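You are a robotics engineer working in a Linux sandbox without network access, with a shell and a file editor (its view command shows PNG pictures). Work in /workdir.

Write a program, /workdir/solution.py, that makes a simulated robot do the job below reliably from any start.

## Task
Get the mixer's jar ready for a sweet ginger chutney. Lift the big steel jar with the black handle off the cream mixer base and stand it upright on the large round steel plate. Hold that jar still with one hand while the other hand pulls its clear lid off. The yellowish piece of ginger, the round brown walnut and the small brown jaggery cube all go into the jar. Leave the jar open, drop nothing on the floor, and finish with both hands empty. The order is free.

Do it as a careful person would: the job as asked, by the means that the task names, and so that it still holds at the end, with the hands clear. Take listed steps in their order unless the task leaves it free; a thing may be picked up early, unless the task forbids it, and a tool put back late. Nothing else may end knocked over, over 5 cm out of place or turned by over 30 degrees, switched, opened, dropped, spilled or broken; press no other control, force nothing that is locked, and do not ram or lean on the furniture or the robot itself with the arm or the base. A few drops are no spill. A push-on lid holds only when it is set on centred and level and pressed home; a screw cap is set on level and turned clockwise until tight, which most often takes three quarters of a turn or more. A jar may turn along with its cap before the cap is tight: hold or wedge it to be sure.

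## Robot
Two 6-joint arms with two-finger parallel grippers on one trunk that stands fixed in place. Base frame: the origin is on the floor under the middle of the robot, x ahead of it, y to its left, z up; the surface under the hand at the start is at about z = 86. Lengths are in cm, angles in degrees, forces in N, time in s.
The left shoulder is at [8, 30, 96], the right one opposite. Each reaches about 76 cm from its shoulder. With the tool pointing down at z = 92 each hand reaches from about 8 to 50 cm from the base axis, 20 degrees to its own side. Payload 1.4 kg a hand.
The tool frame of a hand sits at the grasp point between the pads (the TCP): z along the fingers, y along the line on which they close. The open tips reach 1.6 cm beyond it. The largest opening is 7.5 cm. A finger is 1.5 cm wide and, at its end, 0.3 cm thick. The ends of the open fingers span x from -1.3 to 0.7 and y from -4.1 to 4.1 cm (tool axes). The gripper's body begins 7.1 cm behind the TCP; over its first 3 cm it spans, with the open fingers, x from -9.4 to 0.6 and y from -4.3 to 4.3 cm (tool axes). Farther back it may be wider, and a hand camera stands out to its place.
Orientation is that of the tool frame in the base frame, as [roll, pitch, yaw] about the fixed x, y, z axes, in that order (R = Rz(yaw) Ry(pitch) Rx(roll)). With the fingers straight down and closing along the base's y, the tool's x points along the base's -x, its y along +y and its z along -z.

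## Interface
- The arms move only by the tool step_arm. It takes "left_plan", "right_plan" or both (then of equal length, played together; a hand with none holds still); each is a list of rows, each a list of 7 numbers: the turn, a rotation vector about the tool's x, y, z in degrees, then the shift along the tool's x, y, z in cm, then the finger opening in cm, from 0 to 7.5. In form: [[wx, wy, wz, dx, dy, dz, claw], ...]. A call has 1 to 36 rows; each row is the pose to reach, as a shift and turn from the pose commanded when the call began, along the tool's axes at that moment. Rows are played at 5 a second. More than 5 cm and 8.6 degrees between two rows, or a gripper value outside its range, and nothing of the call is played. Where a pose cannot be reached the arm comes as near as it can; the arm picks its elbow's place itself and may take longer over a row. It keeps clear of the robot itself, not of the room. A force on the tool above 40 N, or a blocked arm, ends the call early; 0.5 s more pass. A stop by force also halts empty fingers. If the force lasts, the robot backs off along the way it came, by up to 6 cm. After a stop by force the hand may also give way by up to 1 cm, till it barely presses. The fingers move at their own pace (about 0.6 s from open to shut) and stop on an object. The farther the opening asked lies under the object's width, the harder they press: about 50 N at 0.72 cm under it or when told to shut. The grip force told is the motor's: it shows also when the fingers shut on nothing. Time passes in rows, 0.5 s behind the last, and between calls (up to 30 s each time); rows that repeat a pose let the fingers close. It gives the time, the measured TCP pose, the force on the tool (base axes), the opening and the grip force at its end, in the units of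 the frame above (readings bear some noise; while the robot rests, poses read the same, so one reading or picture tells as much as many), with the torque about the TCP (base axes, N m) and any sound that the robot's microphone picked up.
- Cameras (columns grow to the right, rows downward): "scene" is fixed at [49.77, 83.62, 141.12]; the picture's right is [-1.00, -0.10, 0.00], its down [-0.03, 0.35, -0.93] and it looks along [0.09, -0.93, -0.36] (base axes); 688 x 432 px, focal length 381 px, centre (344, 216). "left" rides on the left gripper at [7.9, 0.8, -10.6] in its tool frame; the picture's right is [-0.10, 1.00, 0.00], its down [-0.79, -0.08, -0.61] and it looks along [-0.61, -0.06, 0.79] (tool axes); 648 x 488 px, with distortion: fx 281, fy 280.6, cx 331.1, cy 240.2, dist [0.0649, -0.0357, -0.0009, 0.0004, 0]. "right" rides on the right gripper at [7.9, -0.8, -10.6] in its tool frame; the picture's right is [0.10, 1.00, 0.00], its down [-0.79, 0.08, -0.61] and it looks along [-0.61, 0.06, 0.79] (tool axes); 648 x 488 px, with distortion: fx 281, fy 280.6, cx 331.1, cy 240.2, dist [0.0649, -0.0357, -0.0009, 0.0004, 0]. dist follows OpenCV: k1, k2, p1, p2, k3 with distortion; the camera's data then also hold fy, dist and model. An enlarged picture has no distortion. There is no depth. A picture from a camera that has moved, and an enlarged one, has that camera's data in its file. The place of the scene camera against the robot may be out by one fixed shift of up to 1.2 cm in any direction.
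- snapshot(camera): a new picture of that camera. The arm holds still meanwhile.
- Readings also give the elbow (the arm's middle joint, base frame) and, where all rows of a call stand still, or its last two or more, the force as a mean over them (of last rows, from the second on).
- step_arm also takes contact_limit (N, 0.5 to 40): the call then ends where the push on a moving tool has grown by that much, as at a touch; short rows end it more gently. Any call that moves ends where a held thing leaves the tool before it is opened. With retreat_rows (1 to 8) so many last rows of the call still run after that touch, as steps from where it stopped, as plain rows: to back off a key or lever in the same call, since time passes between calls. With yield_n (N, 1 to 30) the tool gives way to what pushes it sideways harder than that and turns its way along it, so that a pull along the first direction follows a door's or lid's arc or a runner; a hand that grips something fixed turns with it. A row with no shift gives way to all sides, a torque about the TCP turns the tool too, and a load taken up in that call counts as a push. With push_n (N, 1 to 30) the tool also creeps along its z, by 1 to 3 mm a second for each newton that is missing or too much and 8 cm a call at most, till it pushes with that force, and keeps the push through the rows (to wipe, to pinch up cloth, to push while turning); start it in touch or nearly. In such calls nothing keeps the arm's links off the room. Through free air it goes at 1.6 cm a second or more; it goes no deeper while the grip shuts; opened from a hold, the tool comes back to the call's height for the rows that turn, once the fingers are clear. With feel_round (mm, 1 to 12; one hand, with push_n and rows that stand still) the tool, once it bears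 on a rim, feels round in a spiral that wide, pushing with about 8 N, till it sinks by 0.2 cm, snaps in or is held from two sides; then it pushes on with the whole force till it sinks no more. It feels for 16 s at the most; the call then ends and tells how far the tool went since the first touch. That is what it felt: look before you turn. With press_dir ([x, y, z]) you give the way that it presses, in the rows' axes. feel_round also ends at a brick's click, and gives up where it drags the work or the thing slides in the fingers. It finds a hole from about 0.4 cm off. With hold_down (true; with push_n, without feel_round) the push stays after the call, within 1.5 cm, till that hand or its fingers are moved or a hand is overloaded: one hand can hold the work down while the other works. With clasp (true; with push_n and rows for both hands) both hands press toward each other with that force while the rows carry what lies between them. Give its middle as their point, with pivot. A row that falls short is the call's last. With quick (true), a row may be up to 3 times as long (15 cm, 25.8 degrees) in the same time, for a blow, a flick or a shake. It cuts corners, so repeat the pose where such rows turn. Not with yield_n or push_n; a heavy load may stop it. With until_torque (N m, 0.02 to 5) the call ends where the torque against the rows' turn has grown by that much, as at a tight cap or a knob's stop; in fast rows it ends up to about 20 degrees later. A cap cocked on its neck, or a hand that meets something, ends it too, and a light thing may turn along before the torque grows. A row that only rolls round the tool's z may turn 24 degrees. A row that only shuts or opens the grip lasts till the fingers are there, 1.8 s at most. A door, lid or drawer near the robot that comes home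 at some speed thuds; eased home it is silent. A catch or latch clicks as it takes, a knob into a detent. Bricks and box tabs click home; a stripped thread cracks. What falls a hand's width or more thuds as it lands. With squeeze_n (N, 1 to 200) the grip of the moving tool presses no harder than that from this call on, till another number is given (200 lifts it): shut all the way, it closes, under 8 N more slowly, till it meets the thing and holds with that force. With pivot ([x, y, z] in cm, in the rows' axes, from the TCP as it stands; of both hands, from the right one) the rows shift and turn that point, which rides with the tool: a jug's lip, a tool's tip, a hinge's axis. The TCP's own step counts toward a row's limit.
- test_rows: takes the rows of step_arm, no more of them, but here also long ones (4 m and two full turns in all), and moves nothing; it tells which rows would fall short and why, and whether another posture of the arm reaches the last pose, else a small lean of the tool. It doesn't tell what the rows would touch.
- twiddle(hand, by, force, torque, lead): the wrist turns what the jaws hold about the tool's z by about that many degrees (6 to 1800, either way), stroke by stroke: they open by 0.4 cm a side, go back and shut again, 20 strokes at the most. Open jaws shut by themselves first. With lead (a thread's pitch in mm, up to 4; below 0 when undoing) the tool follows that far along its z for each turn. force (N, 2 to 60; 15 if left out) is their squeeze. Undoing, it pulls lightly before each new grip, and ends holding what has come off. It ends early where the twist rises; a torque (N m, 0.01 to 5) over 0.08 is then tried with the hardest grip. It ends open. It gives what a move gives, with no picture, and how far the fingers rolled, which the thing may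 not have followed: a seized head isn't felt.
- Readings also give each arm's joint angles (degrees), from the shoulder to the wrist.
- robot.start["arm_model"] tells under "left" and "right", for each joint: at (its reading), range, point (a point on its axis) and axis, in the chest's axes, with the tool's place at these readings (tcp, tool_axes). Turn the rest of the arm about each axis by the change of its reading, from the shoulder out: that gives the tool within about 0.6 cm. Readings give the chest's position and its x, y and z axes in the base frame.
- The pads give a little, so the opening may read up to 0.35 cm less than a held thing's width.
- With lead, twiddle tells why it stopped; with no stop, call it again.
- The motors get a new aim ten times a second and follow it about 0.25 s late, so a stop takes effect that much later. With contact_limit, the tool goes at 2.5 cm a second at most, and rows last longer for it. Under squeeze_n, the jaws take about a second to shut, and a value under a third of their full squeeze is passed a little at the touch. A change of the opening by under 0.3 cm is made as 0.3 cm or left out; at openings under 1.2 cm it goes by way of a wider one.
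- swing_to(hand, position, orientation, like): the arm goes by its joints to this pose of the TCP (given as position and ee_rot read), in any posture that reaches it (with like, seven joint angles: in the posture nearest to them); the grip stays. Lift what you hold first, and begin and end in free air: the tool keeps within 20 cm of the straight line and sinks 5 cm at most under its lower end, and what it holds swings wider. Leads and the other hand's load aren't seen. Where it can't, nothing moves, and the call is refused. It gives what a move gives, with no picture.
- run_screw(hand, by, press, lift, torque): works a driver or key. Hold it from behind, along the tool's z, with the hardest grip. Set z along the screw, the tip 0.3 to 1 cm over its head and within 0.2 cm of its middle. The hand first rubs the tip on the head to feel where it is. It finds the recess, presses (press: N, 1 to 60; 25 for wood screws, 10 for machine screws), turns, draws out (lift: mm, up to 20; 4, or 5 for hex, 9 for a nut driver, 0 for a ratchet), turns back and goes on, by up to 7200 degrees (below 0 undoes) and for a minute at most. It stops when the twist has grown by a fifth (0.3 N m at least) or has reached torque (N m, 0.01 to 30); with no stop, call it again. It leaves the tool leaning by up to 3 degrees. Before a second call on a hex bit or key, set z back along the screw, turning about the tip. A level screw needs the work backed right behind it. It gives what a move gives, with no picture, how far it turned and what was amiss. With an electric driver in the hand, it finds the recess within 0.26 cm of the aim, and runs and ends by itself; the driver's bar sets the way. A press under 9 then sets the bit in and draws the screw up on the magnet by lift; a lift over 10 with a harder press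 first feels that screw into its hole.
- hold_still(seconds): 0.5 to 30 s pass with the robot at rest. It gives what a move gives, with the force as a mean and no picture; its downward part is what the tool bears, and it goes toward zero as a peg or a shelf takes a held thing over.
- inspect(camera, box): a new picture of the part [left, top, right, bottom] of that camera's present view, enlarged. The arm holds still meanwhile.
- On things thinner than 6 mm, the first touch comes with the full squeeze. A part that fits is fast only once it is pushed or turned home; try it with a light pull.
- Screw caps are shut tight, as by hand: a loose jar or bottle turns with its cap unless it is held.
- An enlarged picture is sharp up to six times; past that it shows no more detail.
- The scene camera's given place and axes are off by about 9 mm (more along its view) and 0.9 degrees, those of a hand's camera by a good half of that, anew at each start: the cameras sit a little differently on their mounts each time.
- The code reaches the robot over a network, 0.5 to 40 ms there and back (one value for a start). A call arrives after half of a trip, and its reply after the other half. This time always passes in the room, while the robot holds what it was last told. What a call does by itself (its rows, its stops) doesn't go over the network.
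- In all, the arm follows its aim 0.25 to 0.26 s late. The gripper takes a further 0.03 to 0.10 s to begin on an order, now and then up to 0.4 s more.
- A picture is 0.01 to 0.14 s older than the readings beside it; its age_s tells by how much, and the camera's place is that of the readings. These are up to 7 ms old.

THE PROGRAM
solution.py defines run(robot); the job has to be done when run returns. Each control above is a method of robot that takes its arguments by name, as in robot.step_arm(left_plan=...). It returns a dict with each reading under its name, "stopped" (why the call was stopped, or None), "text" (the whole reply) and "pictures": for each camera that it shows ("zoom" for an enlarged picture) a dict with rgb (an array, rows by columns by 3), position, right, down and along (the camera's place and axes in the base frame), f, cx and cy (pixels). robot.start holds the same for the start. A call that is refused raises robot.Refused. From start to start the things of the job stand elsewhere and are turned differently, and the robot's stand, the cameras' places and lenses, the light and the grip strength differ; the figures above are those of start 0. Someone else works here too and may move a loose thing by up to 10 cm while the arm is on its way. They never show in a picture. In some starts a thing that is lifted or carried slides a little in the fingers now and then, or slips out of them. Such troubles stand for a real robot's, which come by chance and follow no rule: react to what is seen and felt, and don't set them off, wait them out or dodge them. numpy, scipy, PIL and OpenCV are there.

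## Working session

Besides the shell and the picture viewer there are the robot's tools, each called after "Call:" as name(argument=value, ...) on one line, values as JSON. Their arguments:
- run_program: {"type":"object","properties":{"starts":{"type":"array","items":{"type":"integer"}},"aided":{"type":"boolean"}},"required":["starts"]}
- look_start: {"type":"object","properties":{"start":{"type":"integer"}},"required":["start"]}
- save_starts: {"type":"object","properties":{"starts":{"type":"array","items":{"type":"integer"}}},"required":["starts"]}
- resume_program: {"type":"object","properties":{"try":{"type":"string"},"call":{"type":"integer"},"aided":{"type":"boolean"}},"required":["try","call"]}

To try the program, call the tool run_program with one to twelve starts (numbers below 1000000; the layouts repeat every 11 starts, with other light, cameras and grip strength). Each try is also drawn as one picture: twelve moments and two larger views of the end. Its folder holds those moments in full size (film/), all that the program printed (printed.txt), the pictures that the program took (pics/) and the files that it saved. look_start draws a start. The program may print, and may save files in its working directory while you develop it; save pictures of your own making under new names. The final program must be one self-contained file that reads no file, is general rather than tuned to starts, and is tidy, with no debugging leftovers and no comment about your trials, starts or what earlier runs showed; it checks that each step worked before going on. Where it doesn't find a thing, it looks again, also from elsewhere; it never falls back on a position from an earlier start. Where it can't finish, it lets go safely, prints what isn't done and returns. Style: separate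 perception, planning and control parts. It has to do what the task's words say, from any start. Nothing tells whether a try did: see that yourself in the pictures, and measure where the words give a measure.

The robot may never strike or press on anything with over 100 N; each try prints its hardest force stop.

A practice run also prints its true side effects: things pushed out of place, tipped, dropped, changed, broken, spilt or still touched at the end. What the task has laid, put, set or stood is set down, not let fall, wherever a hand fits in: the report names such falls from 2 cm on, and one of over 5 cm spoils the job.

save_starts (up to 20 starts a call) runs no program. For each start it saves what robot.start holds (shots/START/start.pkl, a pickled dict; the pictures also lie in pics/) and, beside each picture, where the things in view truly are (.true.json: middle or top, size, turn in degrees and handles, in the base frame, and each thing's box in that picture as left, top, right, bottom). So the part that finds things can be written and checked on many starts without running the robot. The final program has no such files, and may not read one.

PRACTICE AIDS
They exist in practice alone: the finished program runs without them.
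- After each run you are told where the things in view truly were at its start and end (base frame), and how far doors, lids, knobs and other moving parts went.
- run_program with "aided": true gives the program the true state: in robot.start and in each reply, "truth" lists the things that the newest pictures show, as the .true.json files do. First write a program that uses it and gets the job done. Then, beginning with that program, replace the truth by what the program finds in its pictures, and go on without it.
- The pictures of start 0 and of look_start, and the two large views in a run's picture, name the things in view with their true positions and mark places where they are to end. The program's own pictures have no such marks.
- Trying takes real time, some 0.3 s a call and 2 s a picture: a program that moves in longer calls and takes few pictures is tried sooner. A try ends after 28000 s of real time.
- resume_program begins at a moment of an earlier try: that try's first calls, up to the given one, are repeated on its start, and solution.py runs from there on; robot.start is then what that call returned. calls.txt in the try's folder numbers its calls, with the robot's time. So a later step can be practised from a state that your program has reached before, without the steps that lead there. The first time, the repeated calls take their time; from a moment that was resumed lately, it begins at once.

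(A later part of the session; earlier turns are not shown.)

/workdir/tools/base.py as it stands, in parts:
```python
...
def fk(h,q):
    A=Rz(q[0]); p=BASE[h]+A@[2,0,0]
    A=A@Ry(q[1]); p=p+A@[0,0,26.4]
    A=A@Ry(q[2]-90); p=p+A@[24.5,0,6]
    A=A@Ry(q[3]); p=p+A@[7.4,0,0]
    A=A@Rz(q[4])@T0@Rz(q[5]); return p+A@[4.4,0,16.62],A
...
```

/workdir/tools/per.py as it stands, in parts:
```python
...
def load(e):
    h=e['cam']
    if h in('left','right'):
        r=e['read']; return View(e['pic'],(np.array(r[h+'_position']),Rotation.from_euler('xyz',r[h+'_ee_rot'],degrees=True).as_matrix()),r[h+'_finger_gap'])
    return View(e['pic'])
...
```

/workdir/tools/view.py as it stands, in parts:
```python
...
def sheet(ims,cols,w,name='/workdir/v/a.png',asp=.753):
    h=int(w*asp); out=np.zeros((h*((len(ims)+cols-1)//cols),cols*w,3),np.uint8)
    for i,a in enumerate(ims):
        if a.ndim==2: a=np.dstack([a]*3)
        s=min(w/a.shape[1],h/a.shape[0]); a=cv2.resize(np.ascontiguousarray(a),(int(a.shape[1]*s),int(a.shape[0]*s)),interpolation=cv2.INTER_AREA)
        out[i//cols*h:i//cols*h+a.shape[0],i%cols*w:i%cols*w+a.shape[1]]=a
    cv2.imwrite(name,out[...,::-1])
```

```bash
cd /workdir && for f in exp/e2.py exp/e4.py exp/e5.py exp/e6.py exp/e7.py tools/view.py tools/mont.py tools/t1.py tools/lay.py; do echo "## $f"; cat $f; done; python tools/lay.py | head -40
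```

```text
## exp/e2.py
def run(robot):
    b=Bot(robot); h='right'
    b.joint('left',[38,36,106],tool(10,60)); b.joint(h,[36,-30,104],tool(0,60))
    c,yaw=b.jar()
    R=tool(yaw-90,10); g=c+10.8*dirv(yaw)+8.3*UP
    b.joint(h,g-10*R[:,2],R,claw=4.8)
    b.line(h,g+.8*R[:,2],v=1.5)
    b.grip(h,0); b.zoom(g,12); b.show('big mixer jar')
    off=R.T@(c+7*UP-g)
    def rep():
        q=qread(b,h); print('   dq',ik(h,*b.cmd[h])-q,'chk',ik(h,*b.pose(h))-q,'arm',jac(h,q,off)[2]*100)
    rep(); p0,R0=b.pose(h)
    for dz in (2,3,4,4,4,4):
        b.fix(h,p0+dz*UP,R0,v=1.5); rep()
    b.snap(h); b.zoom(g,16); b.show('big mixer jar')
    pl=np.array(b.T['steel plate']['centre']); pl[2]=86.3
    R1=Rz(11)@R0; p1=pl+Rz(11)@(p0-c)
    pm,Rm=b.pose(h); pc,Rc=b.cmd[h]
    b.line(h,pc+[p1[0],p1[1],pm[2]]-pm,Rz(11)@Rc,v=2); rep()
    b.fix(h,p1+3*UP,R1,n=2,v=2); rep(); b.snap(h); b.zoom(p1,16); b.show('big mixer jar')
    b.fix(h,p1+.5*UP,R1,v=1); rep()
    b.line(h,p1,R1,v=1); rep(); b.zoom(p1,16); b.show('big mixer jar')
    b.grip(h,4.5); b.line(h,p1-10*R1[:,2]); b.snap(h); b.zoom(p1,16); b.show('big mixer jar','steel plate')
## exp/e4.py
def jmove(b,h,q1,n,**kw):
    q0=ik(h,*b.cmd[h]); t=np.arange(1,n+1)/n; t=t*t*(3-2*t)
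    return b.play(h,[fk(h,q0+(q1-q0)*a) for a in t],**kw)
def run(robot):
    b=Bot(robot); h='right'
    b.joint('left',[38,36,106],tool(10,60)); b.joint(h,[36,-30,104],tool(0,60))
    c,yaw=b.jar()
    R=tool(yaw-90,18); g=c+10.8*dirv(yaw)+8.3*UP
    b.joint(h,g-10*R[:,2],R,claw=4.8)
    b.line(h,g+.8*R[:,2],v=1.5)
    b.grip(h,0); p0,R0=b.pose(h)
    pl=np.array(b.T['steel plate']['centre']); pl[2]=86.4
    def Q(foot,turn,w):
        q=ik(h,foot+Rz(turn)@(p0-c),Rz(turn)@R0); return q+loadq(h,q,w*UP,foot+7*UP)
    turn=168-yaw
    jmove(b,h,Q(c,0,4.8),5); jmove(b,h,Q(c+4*UP,0,4.8),5); b.zoom(g,16); b.show('big mixer jar')
    jmove(b,h,Q(pl+18*UP,turn,4.8),18); jmove(b,h,Q(pl+2*UP,turn,4.8),10); b.zoom(pl+10*UP,16); b.show('big mixer jar')
    jmove(b,h,Q(pl,turn,4.8),4); jmove(b,h,Q(pl,turn,0),5); b.zoom(pl+10*UP,16); b.show('big mixer jar')
    c2,yaw2=b.jar(); k=c2+18.3*UP; Rl=tool(-42,25)
    b.joint('left',k-6*Rl[:,2],Rl,claw=7); b.line('left',k,v=1); b.zoom(pl+13*UP,16); b.grip('left',0)
    q0={h:qread(b,h) for h in BASE}
    for F in np.arange(4,27,1.5):
        P={h:[fk(h,q0[h]+loadq(h,q0[h],UP*(f if h=='left' else -max(0,f-4)),k)) for f in (F-.7,F)] for h in BASE}
        print(F,end=''); r=both(b,P)
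        if r['stopped'] or 'pop' in r['text']: break
    b.zoom(c2+13*UP,20); b.show('big mixer jar','big mixer jar lid')
    for F in (9,12,15,18,21):
        jmove(b,h,q0[h]+loadq(h,q0[h],-UP*F,k),3); b.zoom(c2+10*UP,16); b.show('big mixer jar')
    jmove(b,h,q0[h],12); b.zoom(c2+10*UP,16); b.show('big mixer jar')
    Rd=tool(25,25); d=np.array([57,50,90.5])
    b.joint('left',d+12*UP,Rd); b.line('left',d+3*UP); b.snap('scene'); b.snap('left')
## exp/e5.py
def run(robot):
    b=Bot(robot); h='left'; b.snap('scene')
    b.line(h,b.cmd[h][0]-3*UP,v=1); b.grip(h,7); b.line(h,b.cmd[h][0]+[-2,0,8])
    c,yaw=b.jar()
    for name,pitch,hd,z in (('walnut',60,2,104),('jaggery cube',45,-14,99)):
        w=np.array(b.T[name]['centre']); R=tool(hd,pitch); w[2]=88.8
        b.joint(h,w-10*R[:,2],R,claw=6); b.snap(h); b.line(h,w,v=1.5); b.snap(h); b.zoom(w+[-5,0,3],10); b.grip(h,0,squeeze_n=15); b.line(h,w-12*R[:,2]); b.snap(h)
        R=tool(-38,30); b.joint(h,[50,18,106],R); b.joint(h,[c[0]+1,c[1],106],R); b.snap(h); b.line(h,[c[0]+1,c[1],z],tool(-38,38),v=1); b.zoom(c+12*UP,14); b.show(name); b.snap(h); b.grip(h,4.5)
        b.line(h,[c[0],c[1],107],R); b.snap(h); b.joint(h,[50,18,106],R); b.zoom(c+12*UP,14); b.show(name,'big mixer jar')
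## exp/e6.py
def run(robot):
    b=Bot(robot); c,yaw=b.jar()
    if yaw<50:
        h='right'; b.joint(h,[30,-30,115],tool(0,55))
        k=c+20*UP; hd=10.6
        for i in range(2):
            R=tool(hd-22,-6); b.joint(h,k-8*dirv(hd-8)+.5*UP,R,claw=7); b.snap(h); b.line(h,k,v=1.5); b.snap(h); b.grip(h,0); b.zoom(k-4*UP,14)
            b.line(h,k,tool(hd+22,-6),v=2); b.zoom(k-4*UP,14); b.show('big mixer jar','big mixer jar lid'); b.grip(h,7); b.line(h,k-8*dirv(hd+8)+.5*UP)
    else:
        h='left'; b.joint(h,[30,30,115],tool(0,55))
        g=np.array(b.T['ginger']['centre']); R=tool(-16,26,90); p=g+1.2*dirv(-12); p[2]=89
        b.joint(h,p+8*UP-6*dirv(-12),R,claw=0); b.snap(h); b.line(h,p+4*UP); b.snap(h); b.line(h,p,v=1); b.zoom(g,10); b.show('ginger')
        b.line(h,p-9*dirv(-12),v=1); b.zoom(g,10); b.snap(h); b.show('ginger'); b.line(h,p-9*dirv(-12)+6*UP); b.snap(h); b.show('ginger')
## exp/e7.py
def run(robot):
    b=Bot(robot); b.quiet=1; c,yaw=b.jar()
    def look(h,hd,pitch,r=24,z=115,snap=True):
        p=BASE[h]+r*dirv(hd); p[2]=z; b.joint(h,p,tool(hd,pitch))
        if snap: b.snap(h)
    look('left',0,55); look('right',0,55); b.snap('scene')
    look('right',35,55); d=c-BASE['right']; look('right',min(40,np.degrees(np.arctan2(d[1],d[0]))),30,26,112); look('right',-35,55); look('right',0,55,snap=False)
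    look('left',-35,55); d=c-BASE['left']; look('left',np.degrees(np.arctan2(d[1],d[0])),30,26,112); look('left',40,55); look('left',80,55)
    for n in ('walnut','jaggery cube','ginger'):
        d=np.array(b.T[n]['centre'])-BASE['left']; r=np.hypot(d[0],d[1])
        look('left',np.degrees(np.arctan2(d[1],d[0])),50 if r>55 else 60,max(22,min(r-9,58)),98)
    look('left',20,55,snap=False)
    if yaw<50:
        h='right'; b.quiet=0
        k=c+17.8*UP; hd=10.6
        for i in range(2):
            R=tool(hd-24,-3); b.joint(h,k-8*dirv(hd-8)+1.5*UP,R,claw=7); b.snap(h); b.line(h,k,v=1.5); b.grip(h,0); b.zoom(k-4*UP,14)
            b.line(h,k,tool(hd+24,-3),v=2); b.zoom(k-4*UP,14); b.show('big mixer jar','big mixer jar lid'); b.quiet=1; b.grip(h,7); b.line(h,k-8*dirv(hd+8)+1.5*UP)
    else:
        h='right' if c[1]<10 else 'left'; R=tool(yaw-90 if h=='right' else 45,20); g=c+10.8*dirv(yaw)+8.3*UP
        b.joint(h,g-20*R[:,2],R); b.snap(h); b.line(h,g-10*R[:,2]); b.snap(h)
## tools/view.py
import numpy as np, cv2
def sheet(ims,cols,w,name='/workdir/v/a.png',asp=.753):
    h=int(w*asp); out=np.zeros((h*((len(ims)+cols-1)//cols),cols*w,3),np.uint8)
    for i,a in enumerate(ims):
        if a.ndim==2: a=np.dstack([a]*3)
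        s=min(w/a.shape[1],h/a.shape[0]); a=cv2.resize(np.ascontiguousarray(a),(int(a.shape[1]*s),int(a.shape[0]*s)),interpolation=cv2.INTER_AREA)
        out[i//cols*h:i//cols*h+a.shape[0],i%cols*w:i%cols*w+a.shape[1]]=a
    cv2.imwrite(name,out[...,::-1])
## tools/mont.py
import sys,glob
from PIL import Image,ImageDraw
d=sys.argv[1]; cols=int(sys.argv[2]); w=int(sys.argv[3]); sel=sys.argv[4:]
fs=sorted(f for f in glob.glob(d+'/pics/*.png') if not f.split('/')[-1].startswith('000'))
if sel:
    if sel[0].isalpha(): fs=[f for f in fs if any(s in f.split('/')[-1] for s in sel)]
    else: fs=[fs[int(i)] for i in sel]
h=int(w*.7); im=Image.new('RGB',(cols*w,h*((len(fs)+cols-1)//cols)))
for i,f in enumerate(fs):
    a=Image.open(f); a.thumbnail((w,h)); ImageDraw.Draw(a).text((2,2),f.split('/')[-1],fill=(255,255,0)); im.paste(a,(i%cols*w,i//cols*h))
im.save('/workdir/v/a.png'); print(len(fs))
## tools/t1.py
import sys,pickle,time; sys.path.insert(0,'tools'); from view import *; from per import *
np.set_printoptions(precision=1,suppress=True)
ims=[]
for s in [22,1,2,4,5,6,7,8,9,10]:
    L=pickle.load(open(f'data/s{s}.pkl','rb')); T=truth(L); j=T['big mixer jar']; c=np.array(j['centre'])-2.55*heading_vector(j['yaw'])-7.5*UP; pl=np.array(T['steel plate']['centre'])-.8*UP
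    out=f'{s}'
    for i,w in ((7 if s==6 else 4,'j'),(13,'j'),(8 if s==6 else 6,'p'),(3,'p')):
        v=load(L[i])
        m,g=((lambda e:jar_outline(e,j['yaw'])),c) if w=='j' else (plate_outline,pl)
        sc,p=search(v,m,g,4,4); out+=f' | {w} {sc:.2f} {p-g}'
        if s in(22,2,5):
            im=draw(v,m(v.position-p),p); px=v.project(m(v.position-p)[0]+p); a=np.maximum(px.min(0)-15,0).astype(int); b=(px.max(0)+15).astype(int); ims.append(im[a[1]:b[1],a[0]:b[0]][::-1,::-1])
    print(out)
sheet(ims,4,330,asp=1)
## tools/lay.py
import json,glob,pickle,numpy as np
for s in sorted(int(p.split('/')[1]) for p in glob.glob('shots/*/start.pkl')):
    T={}
    for c in ['scene','left','right']:
        for t in json.load(open(f'shots/{s}/pics/000_{c}.true.json'))['things']:
            T.setdefault(t['name'],t)
    st=pickle.load(open(f'shots/{s}/start.pkl','rb'))
    p=st['pictures']['scene']
    print('==',s,'cam',p['position'],p['along'],p['f'], st['left_position'],st['right_position'],st['chest position'])
    for n in ['big mixer jar','big mixer jar lid','mixer grinder','steel plate','ginger','walnut','jaggery cube','steel tumbler']:
        t=T.get(n)
        if t: print('   ',n,t['centre'],t['size'],t['yaw'],t.get('foot_top_z'),t.get('handles',''))
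    print('    others',[(n,t['centre']) for n,t in T.items() if n not in ['big mixer jar','big mixer jar lid','mixer grinder','steel plate','ginger','walnut','jaggery cube','steel tumbler'] and 'drawer' not in n and 'mixer' not in n])
== 0 cam [ 49.77  83.62 141.12] [ 0.09   -0.9301 -0.3562] 380.7 [39.83, 29.75, 88.54] [39.71, -29.9, 88.39] [0.01, 0.02, 95.99]
    big mixer jar [63.9, -25.5, 108.5] [18.3, 13.2, 15.0] 116.0 [101.0, 116.0] [[60.4, -18.2, 110.4]]
    big mixer jar lid [65.0, -27.8, 118.0] [13.8, 13.8, 4.0] 116.0 [116.0, 120.0] 
    mixer grinder [65.2, -27.7, 94.2] [19.6, 20.0, 16.4] 116.0 [86.0, 102.4] 
    steel plate [57.9, -0.2, 86.8] [25.0, 23.8, 1.6] 176.0 [86.0, 87.6] 
    ginger [77.3, 14.8, 87.1] [6.8, 3.2, 2.3] -114.0 [86.0, 88.3] 
    walnut [54.1, 31.6, 87.5] [3.2, 3.6, 3.0] 63.0 [86.0, 89.0] 
    jaggery cube [67.8, 14.4, 87.1] [2.6, 2.2, 2.2] -87.0 [86.0, 88.2] 
    steel tumbler [79.9, 27.3, 90.3] [6.8, 6.5, 8.5] 176.0 [86.0, 94.5] 
    others [('lime', [77.3, 40.1, 87.8])]
== 1 cam [ 12.   116.32 162.54] [ 0.3355 -0.8573 -0.3906] 549.7 [39.64, 30.21, 88.52] [39.76, -29.81, 88.42] [0.01, -0.02, 95.99]
    big mixer jar [66.8, -16.5, 108.5] [18.3, 13.2, 15.0] 119.0 [101.0, 116.0] [[62.9, -9.5, 110.4]]
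    big mixer jar lid [68.0, -18.7, 118.0] [13.8, 13.8, 4.0] 119.0 [116.0, 120.0] 
    mixer grinder [68.2, -18.6, 94.2] [19.6, 20.0, 16.4] 119.0 [86.0, 102.4] 
    steel plate [59.4, 8.4, 86.8] [25.0, 23.8, 1.6] 179.0 [86.0, 87.6] 
    ginger [56.3, 38.7, 87.1] [6.8, 3.2, 2.3] 136.0 [86.0, 88.3] 
    walnut [58.2, 30.4, 87.5] [3.2, 3.6, 3.0] -26.0 [86.0, 89.0] 
    jaggery cube [65.3, 25.1, 87.1] [2.6, 2.2, 2.2] -128.0 [86.0, 88.2] 
    steel tumbler [79.7, 37.1, 90.3] [6.8, 6.5, 8.5] 179.0 [86.0, 94.5] 
    others [('lime', [76.4, 49.7, 87.8])]
== 2 cam [ 80.59 101.22 133.16] [-0.3368 -0.8968 -0.2869] 382.0 [39.75, 30.32, 88.55] [39.72, -30.01, 88.4] [-0.01, 0.01, 96.0]
    big mixer jar [67.2, -10.6, 108.5] [18.3, 13.2, 15.0] 125.0 [101.0, 116.0] [[62.6, -4.0, 110.4]]
    big mixer jar lid [68.7, -12.7, 118.0] [13.8, 13.8, 4.0] 125.0 [116.0, 120.0] 
    mixer grinder [68.8, -12.6, 94.2] [19.6, 20.0, 16.4] 125.0 [86.0, 102.4] 
    steel plate [57.4, 13.4, 86.8] [25.0, 23.8, 1.6] -175.0 [86.0, 87.6] 
    ginger [62.5, 50.3, 87.1] [6.8, 3.2, 2.3] 170.0 [86.0, 88.3] 
    walnut [48.5, 48.3, 87.5] [3.2, 3.6, 3.0] -96.0 [86.0, 89.0] 
    jaggery cube [47.9, 39.2, 87.1] [2.6, 2.2, 2.2] -59.0 [86.0, 88.2] 
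    steel tumbler [74.8, 44.0, 90.3] [6.8, 6.5, 8.5] -175.0 [86.0, 94.5] 
    others [('lime', [70.3, 56.2, 87.8])]
== 4 cam [ 75.58  84.57 137.22] [-0.0653 -0.9564 -0.2846] 430.8 [39.8, 29.96, 88.48] [39.7, -29.92, 88.39] [-0.01, 0.02, 96.0]
    big mixer jar [67.4, -30.6, 108.5] [18.3, 13.2, 15.0] 113.0 [101.0, 116.0] [[64.3, -23.2, 110.4]]
    big mixer jar lid [68.4, -33.0, 118.0] [13.8, 13.8, 4.0] 113.0 [116.0, 120.0] 
    mixer grinder [68.6, -32.9, 94.2] [19.6, 20.0, 16.4] 113.0 [86.0, 102.4] 
    steel plate [75.2, -5.1, 86.8] [25.0, 23.8, 1.6] 79.0 [86.0, 87.6] 
    ginger [76.1, 17.8, 87.1] [6.8, 3.2, 2.3] 85.0 [86.0, 88.3] 
    walnut [59.0, 3.2, 87.5] [3.2, 3.6, 3.0] 92.0 [86.0, 89.0] 
    jaggery cube [66.3, 23.1, 87.1] [2.6, 2.2, 2.2] -154.0 [86.0, 88.2] 
    others [('lime', [84.1, 34.1, 87.8])]
== 5 cam [ 57.49  80.27 148.87] [ 0.0069 -0.9105 -0.4133] 387.8 [39.95, 29.76, 90.17] [39.76, -29.94, 88.43] [0.02, -0.01, 96.0]
```

View /workdir/start0/pics/000_scene.png

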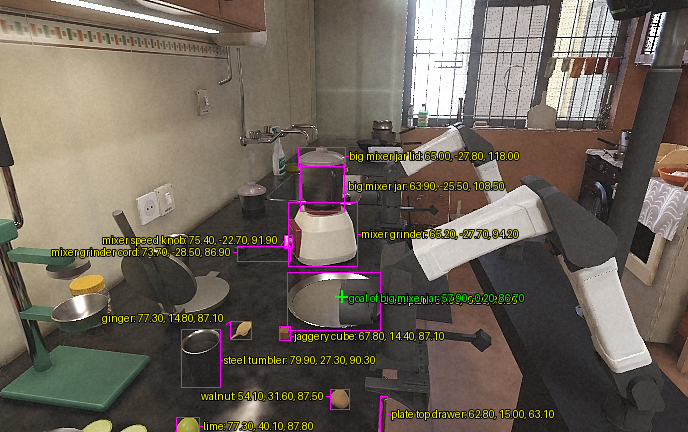

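```bash
cd /workdir && cat > tools/t2.py <<'E'
import sys,pickle; sys.path.insert(0,'tools'); from view import *
L=pickle.load(open(f'data/s{sys.argv[1]}.pkl','rb'))
sheet([e['pic']['rgb'][::-1,::-1] for e in L[:15] if e['cam'] in('left','right')][:12]+[L[13]['pic']['rgb'][::-1,::-1],L[14]['pic']['rgb'][::-1,::-1],L[2]['pic']['rgb']],4,480)
E
python tools/t2.py 22
```

```text
(no output)
```

View /workdir/v/a.png

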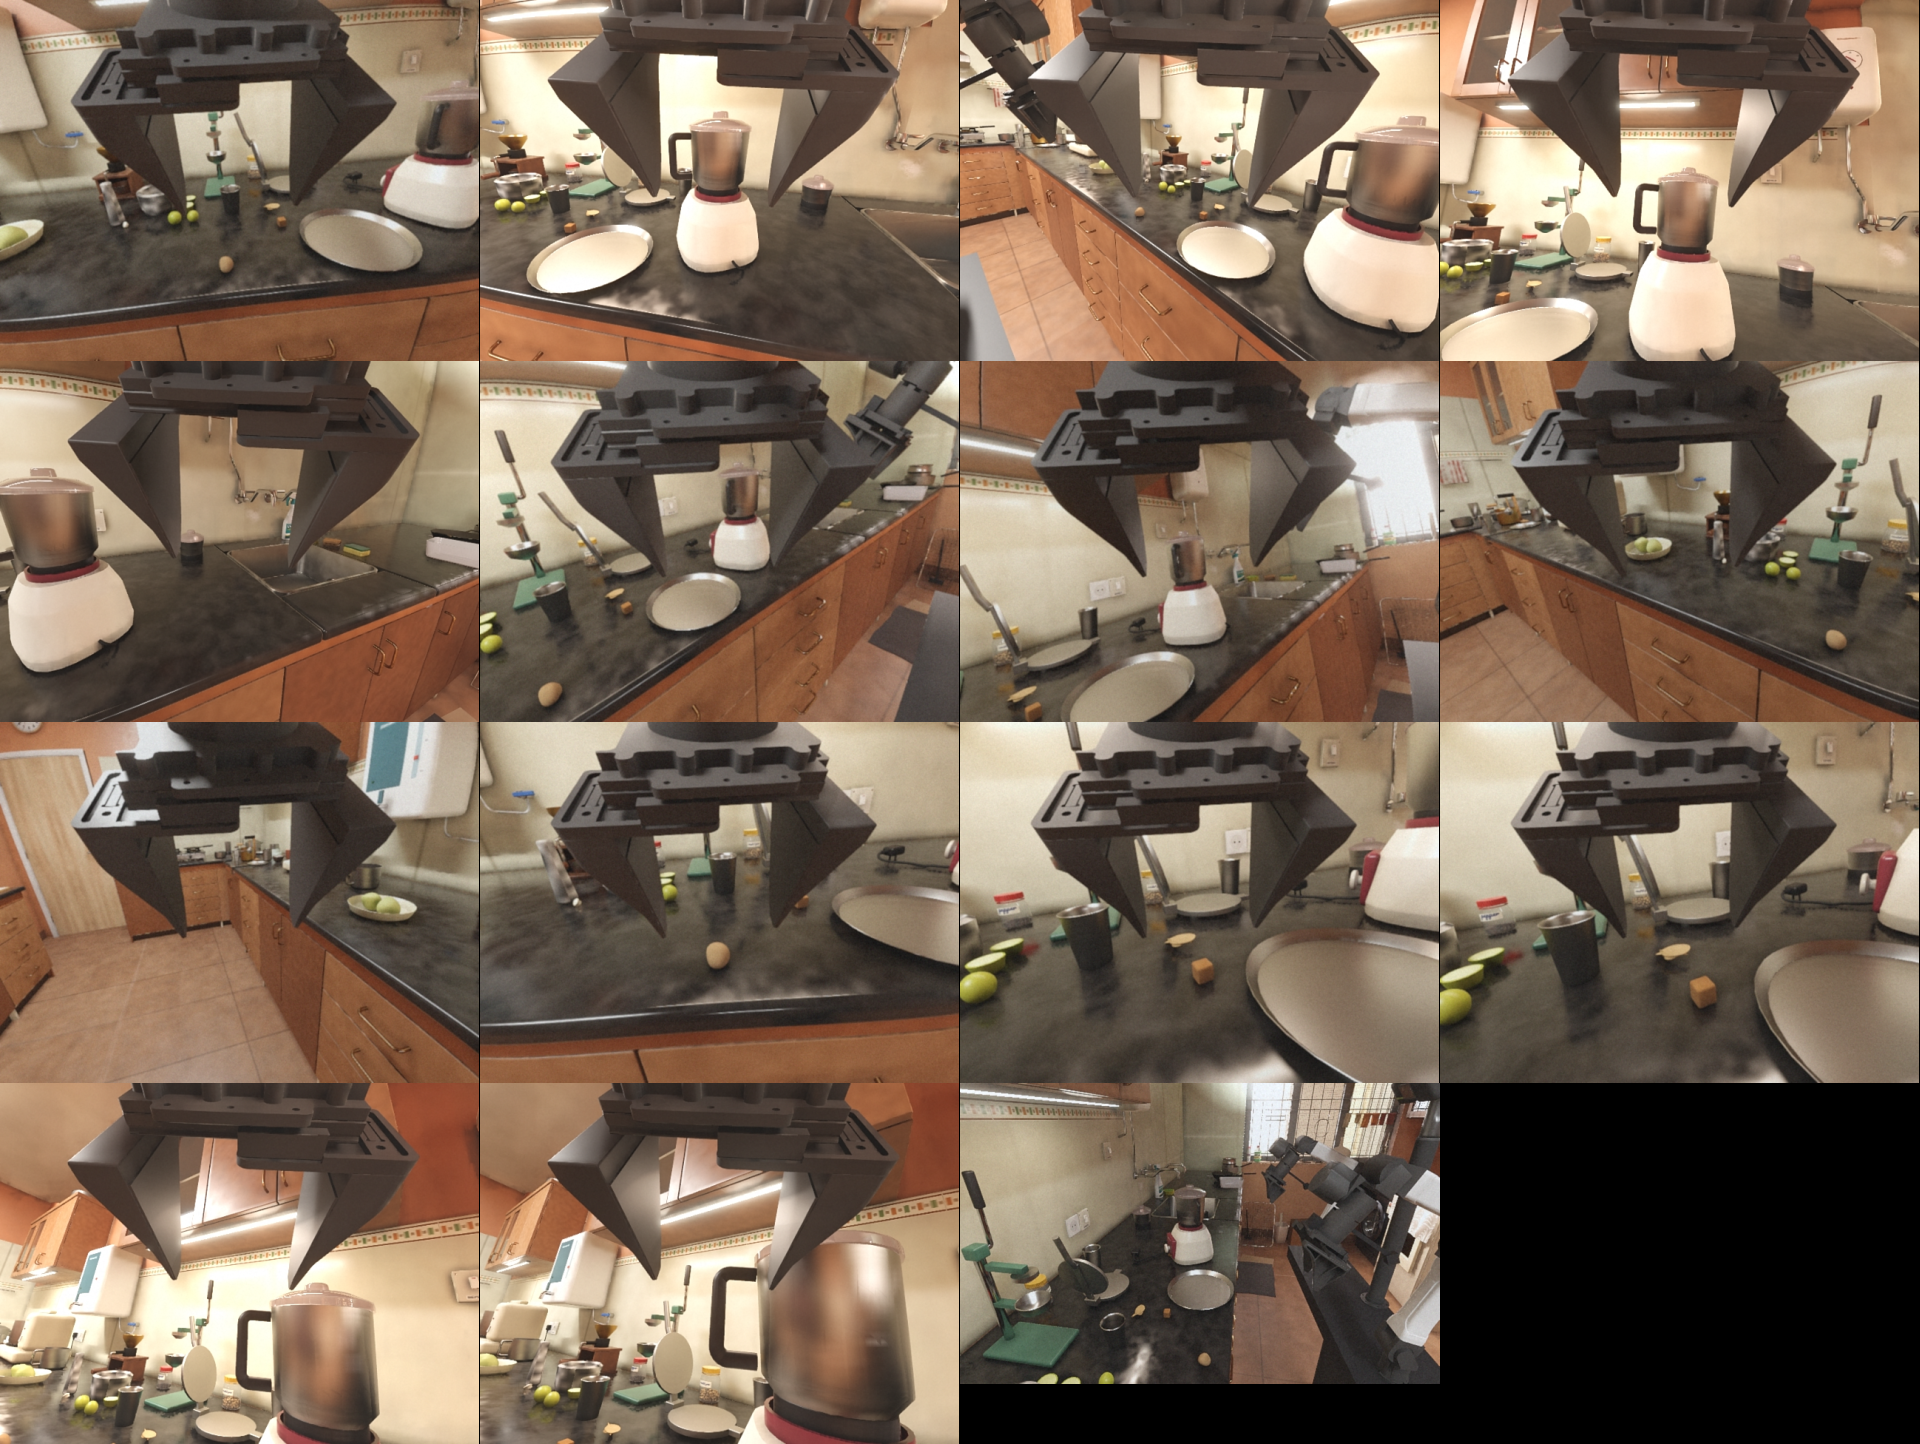

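```bash
cd /workdir && cat > tools/t3.py <<'E'
import sys,pickle; sys.path.insert(0,'tools'); from base import *
np.set_printoptions(precision=2)
for s in (22,5,10):
  L=pickle.load(open(f'data/s{s}.pkl','rb'))
  for i in (0,6,8,10,12,1,4,13):
    e=L[i]; h=e['cam']; r=e['read']; a=r[h+'_joint angles']; sg=1 if h=='right' else -1
    q=np.array([sg*a[0],a[1],a[3],a[4],-sg*(a[5]-90),sg*a[6]]); p,R=fk(h,q)
    pm=np.array(r[h+'_position']); Rm=Rot.from_euler('xyz',r[h+'_ee_rot'],degrees=True).as_matrix()
    P=e['pic']; C=np.array([P['right'],P['down'],P['along']]).T
    print(s,h[0],pm-p,Rot.from_matrix(Rm@R.T).as_rotvec(degrees=True),'cam',Rm.T@(np.array(P['position'])-pm),Rot.from_matrix(Rm.T@C).as_rotvec(degrees=True))
print({k:v for k,v in P.items() if k!='rgb'})
for t in L[0]['truth'][:12]: print(t)
E
python tools/t3.py
```

```text
22 l [ 0.04 -0.01 -0.02] [-0.08  0.    0.04] cam [  7.98   0.8  -10.61] [-28.53 -31.3   91.83]
22 l [-0.01 -0.02  0.01] [-0.07  0.05  0.04] cam [  8.     0.83 -10.6 ] [-28.49 -31.28  91.83]
22 l [ 0.03  0.05 -0.04] [0.04 0.03 0.08] cam [  7.98   0.81 -10.62] [-28.44 -31.36  91.79]
22 l [ 0.02 -0.04 -0.04] [ 0.01  0.   -0.02] cam [  8.01   0.81 -10.61] [-28.47 -31.26  91.79]
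22 l [ 0.   -0.05 -0.06] [ 0.07 -0.02 -0.03] cam [  7.97   0.81 -10.61] [-28.44 -31.27  91.79]
22 r [-0.02  0.02 -0.04] [0.06 0.1  0.12] cam [  7.97  -0.78 -10.66] [-30.62 -27.73  81.12]
22 r [ 0.02 -0.03 -0.02] [-0.02  0.1  -0.02] cam [  7.99  -0.79 -10.61] [-30.61 -27.72  81.15]
22 r [ 0.02 -0.02 -0.03] [-0.03  0.05 -0.03] cam [  7.96  -0.78 -10.64] [-30.67 -27.73  81.15]
5 l [-0.02 -0.01 -0.02] [-0.08  0.   -0.06] cam [  7.79   0.76 -10.39] [-28.65 -31.33  91.81]
5 l [0.01 0.   0.01] [-0.03 -0.1  -0.  ] cam [  7.83   0.79 -10.39] [-28.51 -31.26  91.85]
5 l [0.01 0.02 0.03] [ 0.11 -0.04  0.02] cam [  7.82   0.78 -10.38] [-28.52 -31.44  91.76]
5 l [ 0.01  0.06 -0.07] [0.08 0.1  0.06] cam [  7.81   0.79 -10.36] [-28.6  -31.44  91.79]
5 l [ 0.02 -0.03  0.05] [-0.09 -0.08 -0.07] cam [  7.79   0.75 -10.37] [-28.61 -31.32  91.86]
5 r [ 0.04  0.03 -0.05] [0.03 0.   0.08] cam [  7.97  -0.79 -10.67] [-30.67 -27.71  81.16]
5 r [ 0.    0.03 -0.01] [-0.01 -0.    0.08] cam [  7.96  -0.8  -10.63] [-30.64 -27.75  81.17]
5 r [ 0.02  0.04 -0.01] [0.02 0.05 0.08] cam [  7.99  -0.78 -10.62] [-30.69 -27.84  81.09]
10 l [ 0.03 -0.02 -0.04] [-0.09  0.    0.  ] cam [  7.97   0.76 -10.62] [-28.54 -31.35  91.78]
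10 l [ 0.02  0.01 -0.03] [ 0.05  0.09 -0.04] cam [  7.98   0.78 -10.58] [-28.63 -31.29  91.75]
10 l [-0.03  0.02  0.01] [-0.03 -0.02 -0.04] cam [  7.97   0.78 -10.56] [-28.55 -31.31  91.73]
10 l [ 0.01 -0.01 -0.02] [-0.02 -0.    0.02] cam [  7.95   0.8  -10.57] [-28.53 -31.39  91.71]
10 l [ 0.03 -0.03 -0.02] [ 0.04  0.   -0.06] cam [  8.03   0.8  -10.59] [-28.45 -31.37  91.74]
10 r [-0.02  0.03  0.03] [0.06 0.   0.02] cam [  7.97  -0.79 -10.62] [-30.7  -27.75  81.04]
10 r [ 0.02  0.02 -0.04] [0.02 0.   0.04] cam [  7.94  -0.78 -10.64] [-30.63 -27.73  81.1 ]
10 r [ 0.02 -0.04  0.07] [-0.02  0.02  0.04] cam [  7.99  -0.78 -10.65] [-30.66 -27.82  81.09]
{'position': array([ 53.99, -16.66, 111.87]), 'right': array([ 0.23,  0.97, -0.1 ]), 'down': array([-0.61,  0.22,  0.76]), 'along': array([ 0.76, -0.12,  0.64]), 'f': 281.0, 'cx': 331.1, 'cy': 240.2, 'fy': 280.6, 'dist': array([ 0.06, -0.04, -0.  ,  0.  ,  0.  ]), 'model': 'radial', 'age_s': 0.036}
{'name': 'big mixer jar', 'centre': [75.0, -18.0, 108.5], 'size': [18.3, 13.2, 15.0], 'yaw': -9.0, 'tilt': 0, 'foot_top_z': [101.0, 116.0], 'handles': [[83.0, -19.2, 110.4]]}
{'name': 'steel plate', 'centre': [62.6, 9.3, 86.8], 'size': [25.0, 23.8, 1.6], 'yaw': -179.0, 'tilt': 0, 'foot_top_z': [86.0, 87.6]}
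{'name': 'ginger', 'centre': [60.9, 30.5, 87.1], 'size': [6.8, 3.2, 2.3], 'yaw': -8.0, 'tilt': 0, 'foot_top_z': [86.0, 88.3]}
{'name': 'walnut', 'centre': [57.7, 37.2, 87.5], 'size': [3.2, 3.6, 3.0], 'yaw': -62.0, 'tilt': 0, 'foot_top_z': [86.0, 89.0]}
{'name': 'jaggery cube', 'centre': [68.1, 28.4, 87.1], 'size': [2.6, 2.2, 2.2], 'yaw': -86.0, 'tilt': 0, 'foot_top_z': [86.0, 88.2]}
{'name': 'mixer grinder', 'centre': [72.4, -17.3, 94.2], 'size': [19.6, 20.0, 16.4], 'yaw': 121.0, 'tilt': 0, 'foot_top_z': [86.0, 102.4]}
{'name': 'spice top drawer', 'centre': [68.2, -31.0, 66.4], 'handles': [[50.2, -31.5, 69.0]], 'moves': 'slides', 'axis': [-1.0, -0.02, 0.0], 'now': 0.0, 'shut_open': [0.0, 40.0]}
{'name': 'mixer grinder cord', 'centre': [81.0, -17.4, 86.9], 'corners': [[64.5, -24.8, 86.9], [96.8, -7.5, 88.8], [96.0, -5.7, 88.2], [63.6, -23.0, 88.6]], 'top_z': 89.0}
```

```bash
mkdir -p /workdir/src /workdir/dev && cd /workdir && cat > src/a_head.py <<'E'
"""Stand the mixer's jar on the plate, pull its lid off and put the ingredients in.

Lengths are in cm, angles in degrees and forces in N, all in the base frame.
Parts: measures, kinematics, perception, planning, control and the job itself.
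"""
import itertools
from dataclasses import dataclass, field

import cv2
import numpy as np
from scipy.spatial import cKDTree
from scipy.spatial.transform import Rotation

# ======================================================================================
# Measures
# ======================================================================================

HANDS = ("left", "right")
OTHER = {"left": "right", "right": "left"}
OUTWARD = {"left": 1, "right": -1}
UP = np.array([0.0, 0.0, 1.0])
WIDE_OPEN = 7.5
COUNTER_Z = 86.0

E
cat > src/b_kinematics.py <<'E'

# ======================================================================================
# Kinematics
# ======================================================================================

ARM_BASE = {"left": np.array([6.0, 30.0, 96.0]), "right": np.array([6.0, -30.0, 96.0])}
LINKS = np.array([[2, 0, 0], [0, 0, 26.4], [24.5, 0, 6], [7.4, 0, 0], [0, 0, 0]], float)
WRIST_TO_TCP = np.array([4.4, 0.0, 16.62])
JOINT_LOW = np.array([-145, -88, 14.5, -88, -88, -118.0])
JOINT_HIGH = np.array([145, 118, 175, 88, 88, 118.0])
STIFFNESS = np.radians([8000, 8000, 8000, 1000, 1000, 1000])  # N cm per degree
LEVEL_TOOL = np.array([[0, 0, 1.0], [0, 1, 0], [-1, 0, 0]])


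def unit(v):
    return v / np.maximum(np.linalg.norm(v, axis=-1, keepdims=True), 1e-9)


def toward(heading):
    """Level unit vector for a compass heading."""
    a = np.radians(heading)
    return np.stack([np.cos(a), np.sin(a), np.zeros_like(a)], -1)


def bearing(v):
    return np.degrees(np.arctan2(v[..., 1], v[..., 0]))


def level_length(v):
    return np.hypot(v[..., 0], v[..., 1])


def wrap(angle, period=360):
    return (angle + period / 2) % period - period / 2


def at_height(point, z):
    point = np.array(point, float)
    point[..., 2] = z
    return point


def turn(axis, angle):
    """Rotation matrices about the coordinate axis 0, 1 or 2."""
    a = np.radians(angle)
    i, j = (axis + 1) % 3, (axis + 2) % 3
    m = np.zeros(np.shape(a) + (3, 3))
    m[..., axis, axis] = 1
    m[..., i, i] = m[..., j, j] = np.cos(a)
    m[..., j, i], m[..., i, j] = np.sin(a), -np.sin(a)
    return m


def rotate(matrices, vectors):
    return np.einsum("...ij,...j->...i", matrices, vectors)


def tool_axes(heading, pitch, roll=0):
    """Tool pointing along a heading, pitched below the level, camera underneath."""
    return turn(2, heading) @ turn(1, pitch) @ LEVEL_TOOL @ turn(2, roll)


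def chain(hand, q):
    """Joint origins, joint axes, TCP and tool axes for joint angles q (..., 6)."""
    q = np.asarray(q, float)
    point = np.broadcast_to(ARM_BASE[hand], q.shape[:-1] + (3,))
    frame, origins, axes = np.eye(3), [], []
    for j, (axis, zero) in enumerate(((2, 0), (1, 0), (1, -90), (1, 0), (2, 0))):
        frame = frame @ turn(axis, q[..., j] + zero)
        origins.append(point)
        axes.append(frame[..., axis])
        point = point + frame @ LINKS[j]
    frame = frame @ LEVEL_TOOL @ turn(2, q[..., 5])
    return (np.stack(origins + [point], -2), np.stack(axes + [frame[..., 2]], -2),
            point + frame @ WRIST_TO_TCP, frame)


def forward(hand, q):
    return chain(hand, q)[2:]


def inverse(hand, position, axes, margin=0.0):
    """Joint angles for tool poses; NaN where a joint would come within margin of its end."""
    wrist = position - axes @ WRIST_TO_TCP - ARM_BASE[hand]
    yaw = bearing(wrist)
    local = turn(2, -yaw) @ axes
    swing = np.degrees(np.arcsin(np.clip(local[..., 1, 2], -1, 1)))
    dip = np.arctan2(-local[..., 2, 2], local[..., 0, 2])
    out = level_length(wrist) - LINKS[0, 0] - LINKS[3, 0] * np.cos(dip)
    rise = wrist[..., 2] + LINKS[3, 0] * np.sin(dip)
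    upper, fore = np.linalg.norm(LINKS[1:3], axis=1)
    cosine = (out ** 2 + rise ** 2 - upper ** 2 - fore ** 2) / (2 * upper * fore)
    bend = np.arccos(np.clip(cosine, -1, 1))
    shoulder = np.degrees(np.arctan2(out, rise)
                          - np.arctan2(fore * np.sin(bend), upper + fore * np.cos(bend)))
    elbow = np.degrees(bend + np.arctan2(LINKS[2, 2], LINKS[2, 0]))
    dip = np.degrees(dip)
    rest = np.swapaxes(turn(1, dip) @ turn(2, swing) @ LEVEL_TOOL, -1, -2) @ local
    q = np.stack([yaw, shoulder, elbow, dip - shoulder - elbow + 90, swing,
                  bearing(rest[..., 0])], -1)
    inside = ((q >= JOINT_LOW + margin) & (q <= JOINT_HIGH - margin)).all(-1)
    return np.where((inside & (abs(cosine) <= 1))[..., None], q, np.nan)


def lever_arms(hand, q, point):
    """Travel of a point that rides with the tool, per radian of each joint (..., 6, 3)."""
    origins, axes = chain(hand, q)[:2]
    return np.cross(axes, point[..., None, :] - origins)


def own_torque(hand, q):
    """Rough torque of the arm's own weight on each joint, in N m."""
    origins, axes, tcp, _ = chain(hand, q)
    ends = np.concatenate([origins[..., 1:, :], tcp[..., None, :]], -2)
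    torque = np.zeros(np.shape(q))
    for link, weight, share in ((1, 14, 0.5), (2, 10, 0.5), (3, 8, 0.7), (5, 9, 0.35)):
        middle = origins[..., link, :] * (1 - share) + ends[..., link, :] * share
        lever = np.cross(axes, middle[..., None, :] - origins)[..., 2]
        torque[..., :link + 1] -= weight * lever[..., :link + 1] / 100
    return torque

E
cat > dev/wrap.py <<'E'


# ---- development recorder (not part of the final program)
import pickle as _pickle, traceback as _tb
np.set_printoptions(precision=1, suppress=True, linewidth=200)
class _Rec:
    def __init__(s, robot):
        s._r = robot; s.Refused = robot.Refused; s.start = robot.start; s.log = [('start', {}, s._pack(robot.start))]
    def _pack(s, r):
        r = dict(r); r['pictures'] = {k: {**p, 'rgb': cv2.imencode('.png', np.ascontiguousarray(p['rgb']))[1]} for k, p in (r.get('pictures') or {}).items()}; return r
    def __getattr__(s, name):
        def call(**kw):
            r = getattr(s._r, name)(**kw); s.log.append((name, kw, s._pack(r))); return r
        return call
_run = run
def run(robot):
    rec = _Rec(robot)
    try: _run(rec)
    finally: _pickle.dump(rec.log, open('rec.pkl', 'wb'))
E
cat > exp/e8.py <<'E'
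def qof(r,h):
    return inverse(h,np.array(r[h+'_position']),Rotation.from_euler('xyz',r[h+'_ee_rot'],degrees=True).as_matrix(),-20)
def run(robot):
    cmd={h:qof(robot.start,h) for h in HANDS}; T={t['name']:t for t in robot.start['truth']}
    def move(goal):
        m=0
        for h,q in goal.items():
            assert np.isfinite(q).all(),h
            p,R=forward(h,np.linspace(cmd[h],q,21)); m=max(m,np.linalg.norm(np.diff(p,axis=0),axis=1).max()/4.5,np.degrees(Rotation.from_matrix(np.swapaxes(R[:-1],1,2)@R[1:]).magnitude()).max()/8)
        n=int(m*30)+2; t=np.arange(1,n+1)/n; t=(t*t*(3-2*t))[:,None]; path={h:cmd[h]+(q-cmd[h])*t for h,q in goal.items()}
        for i in range(0,n,36):
            a={}
            for h in goal:
                p0,R0=forward(h,cmd[h]); p,R=forward(h,path[h][i:i+36]); cmd[h]=path[h][i:i+36][-1]
                a[h+'_plan']=np.c_[Rotation.from_matrix(R0.T@R).as_rotvec(degrees=True),(p-p0)@R0,np.full(len(p),7.5)].tolist()
            r=robot.step_arm(**a)
            extra=[l for l in r['text'].split('\n') if not l.startswith(('left_','right_','chest','time_s','left joints','right joints'))]
            if r['stopped'] or extra: print(r['stopped'],extra)
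    def pose(h,b,r,z,hd,pitch,roll):
        s=OUTWARD[h]; return inverse(h,at_height(ARM_BASE[h]+r*toward(s*b),z),tool_axes(s*hd,pitch,s*roll))
    def snap(h):
        for t in robot.snapshot(camera=h)['truth']: T[t['name']]=t
    S=[(0,24,115,0,55,0),(40,24,115,40,60,0),(45,32,118,10,50,0),(5,34,108,5,35,40),(0,30,126,0,60,-40),(-40,24,115,-40,55,0),(-45,34,116,-10,50,0),(-15,32,122,-15,70,30)]
    move({h:pose(h,*S[0]) for h in HANDS})
    for h in HANDS:
        for i,s in enumerate(S):
            if i: move({h:pose(h,*s)})
            snap(h)
        move({h:pose(h,*S[0])})
    h='left'
    for n in ('walnut','jaggery cube','ginger'):
        d=np.array(T[n]['centre'])-ARM_BASE[h]; r=level_length(d); b=bearing(d)
        if n=='walnut': move({h:pose(h,b,max(24,min(r-12,48)),110,b,65,0)}); snap(h)
        move({h:pose(h,b,max(22,min(r-4,62)),96,b,45 if r>55 else 60,0)}); snap(h)
    move({h:pose(h,*S[0])})
    h='right'; d=np.array(T['steel plate']['centre'])-ARM_BASE[h]; r=level_length(d); b=-bearing(d)
    if b<-60: b=-45
    move({h:pose(h,b,40,112,b,60,0)}); snap(h)
    move({h:pose(h,b,min(r,62),108,b,35,0)}); snap(h)
E
cat src/a_head.py src/b_kinematics.py exp/e8.py dev/wrap.py > solution.py
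python - <<'E'
import sys; sys.path.insert(0,'/workdir/tools')
from solution import *
import base
q=np.array([10,20,80,30,-20,40.]); print(forward('left',q)[0],base.fk('left',q)[0],inverse('left',*forward('left',q)),own_torque('left',q))
for b,r,z,hd,pitch,roll in [(0,24,115,0,55,0),(40,24,115,40,60,0),(45,32,118,10,50,0),(5,34,108,5,35,40),(0,30,126,0,60,-40),(-40,24,115,-40,55,0),(-45,34,116,-10,50,0),(-15,32,122,-15,70,30),(0,48,110,0,65,0),(0,62,96,0,45,0),(0,62,108,0,35,0)]:
    print(inverse('left',at_height(ARM_BASE['left']+r*toward(b),z),tool_axes(hd,pitch,roll)))
E
```

```text
[ 58.1  36.1 104.5] [ 58.1  36.1 104.5] [ 10.  20.  80.  30. -20.  40.] [ 0.   9.8  6.7  1.2  0.1 -0. ]
[  0.  -17.   81.5  80.5   0.    0. ]
[ 40.  -12.1  75.9  86.2   0.   -0. ]
[nan nan nan nan nan nan]
[ -2.2 -23.2 117.2  31.3   5.9  35.8]
[nan nan nan nan nan nan]
[-40.  -17.   81.5  80.5  -0.    0. ]
[-53.5   5.8  59.7  83.2  26.3 -36. ]
[nan nan nan nan nan nan]
[nan nan nan nan nan nan]
[ 0.  53.8 39.6 41.5  0.   0. ]
[nan nan nan nan nan nan]
```

```bash
cd /workdir && python - <<'E'
s=open('exp/e8.py').read()
a=s.index("    S=[(0,24"); b=s.index("    h='left'\n")
s=s[:a]+'''    S=np.array([[0,-17,81,80,0,0],[40,-12,76,84,0,0],[45,5,65,70,-35,35],[0,-23,112,33,6,-36],[0,5,58,82,0,40],[-40,-17,81,80,0,0],[-53,6,60,80,26,-36],[-15,5,70,78,-20,10]],float)
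    def Q(h,i): s=OUTWARD[h]; return S[i]*[s,1,1,1,s,s]
    move({h:Q(h,0) for h in HANDS})
    for h in HANDS:
        for i in range(len(S)):
            if i: move({h:Q(h,i)})
            snap(h)
        move({h:Q(h,0)})
'''+s[b:]
s=s.replace("move({h:pose(h,*S[0])})","move({h:Q(h,0)})").replace("min(r-12,48)),110,b,65","min(r-12,44)),106,b,62").replace("pose(h,b,40,112,b,60,0)","pose(h,b,40,108,b,60,0)").replace("108,b,35,0","106,b,30,0")
open('exp/e8.py','w').write(s)
E
cat src/a_head.py src/b_kinematics.py exp/e8.py dev/wrap.py > solution.py
python - <<'E'
from solution import *
S=np.array([[0,-17,81,80,0,0],[40,-12,76,84,0,0],[45,5,65,70,-35,35],[0,-23,112,33,6,-36],[0,5,58,82,0,40],[-40,-17,81,80,0,0],[-53,6,60,80,26,-36],[-15,5,70,78,-20,10]],float)
p,R=forward('left',S); print(np.c_[p,R@[-.61,-.06,.79]*10,R@[-.79,-.08,-.61]*10])
for b,r,z,hd,pitch,roll in [(0,44,106,0,62,0),(0,24,106,0,62,0),(0,40,108,0,60,0),(0,62,106,0,30,0)]:
    print(inverse('left',at_height(ARM_BASE['left']+r*toward(b),z),tool_axes(hd,pitch,roll)))
E
```

```text
[[ 30.2  30.  115.4   9.6  -0.6  -2.8   2.8  -0.8   9.6]
 [ 25.1  46.  115.3   7.6   5.6  -3.5   3.2   1.6   9.4]
 [ 37.4  50.8 116.8   9.9  -1.1  -0.2   0.2  -0.9  10. ]
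 [ 40.7  29.2 110.9   9.2   3.9   0.5  -1.9   3.3   9.3]
 [ 40.4  32.8 117.2   8.   -4.4  -4.    1.   -5.7   8.2]
 [ 24.6  14.4 115.4   7.   -6.6  -2.8   1.6  -2.4   9.6]
 [ 31.    5.1 116.3   9.6  -2.3  -1.8   1.7  -0.8   9.8]
 [ 36.7  16.6 111.7   7.   -6.3  -3.4   3.8  -0.9   9.2]]
[ 0.  25.1 56.9 70.   0.   0. ]
[  0.  -20.3 104.3  67.9   0.    0. ]
[ 0.  14.  67.9 68.1  0.   0. ]
[ 0.  39.4 51.9 28.7  0.   0. ]
```

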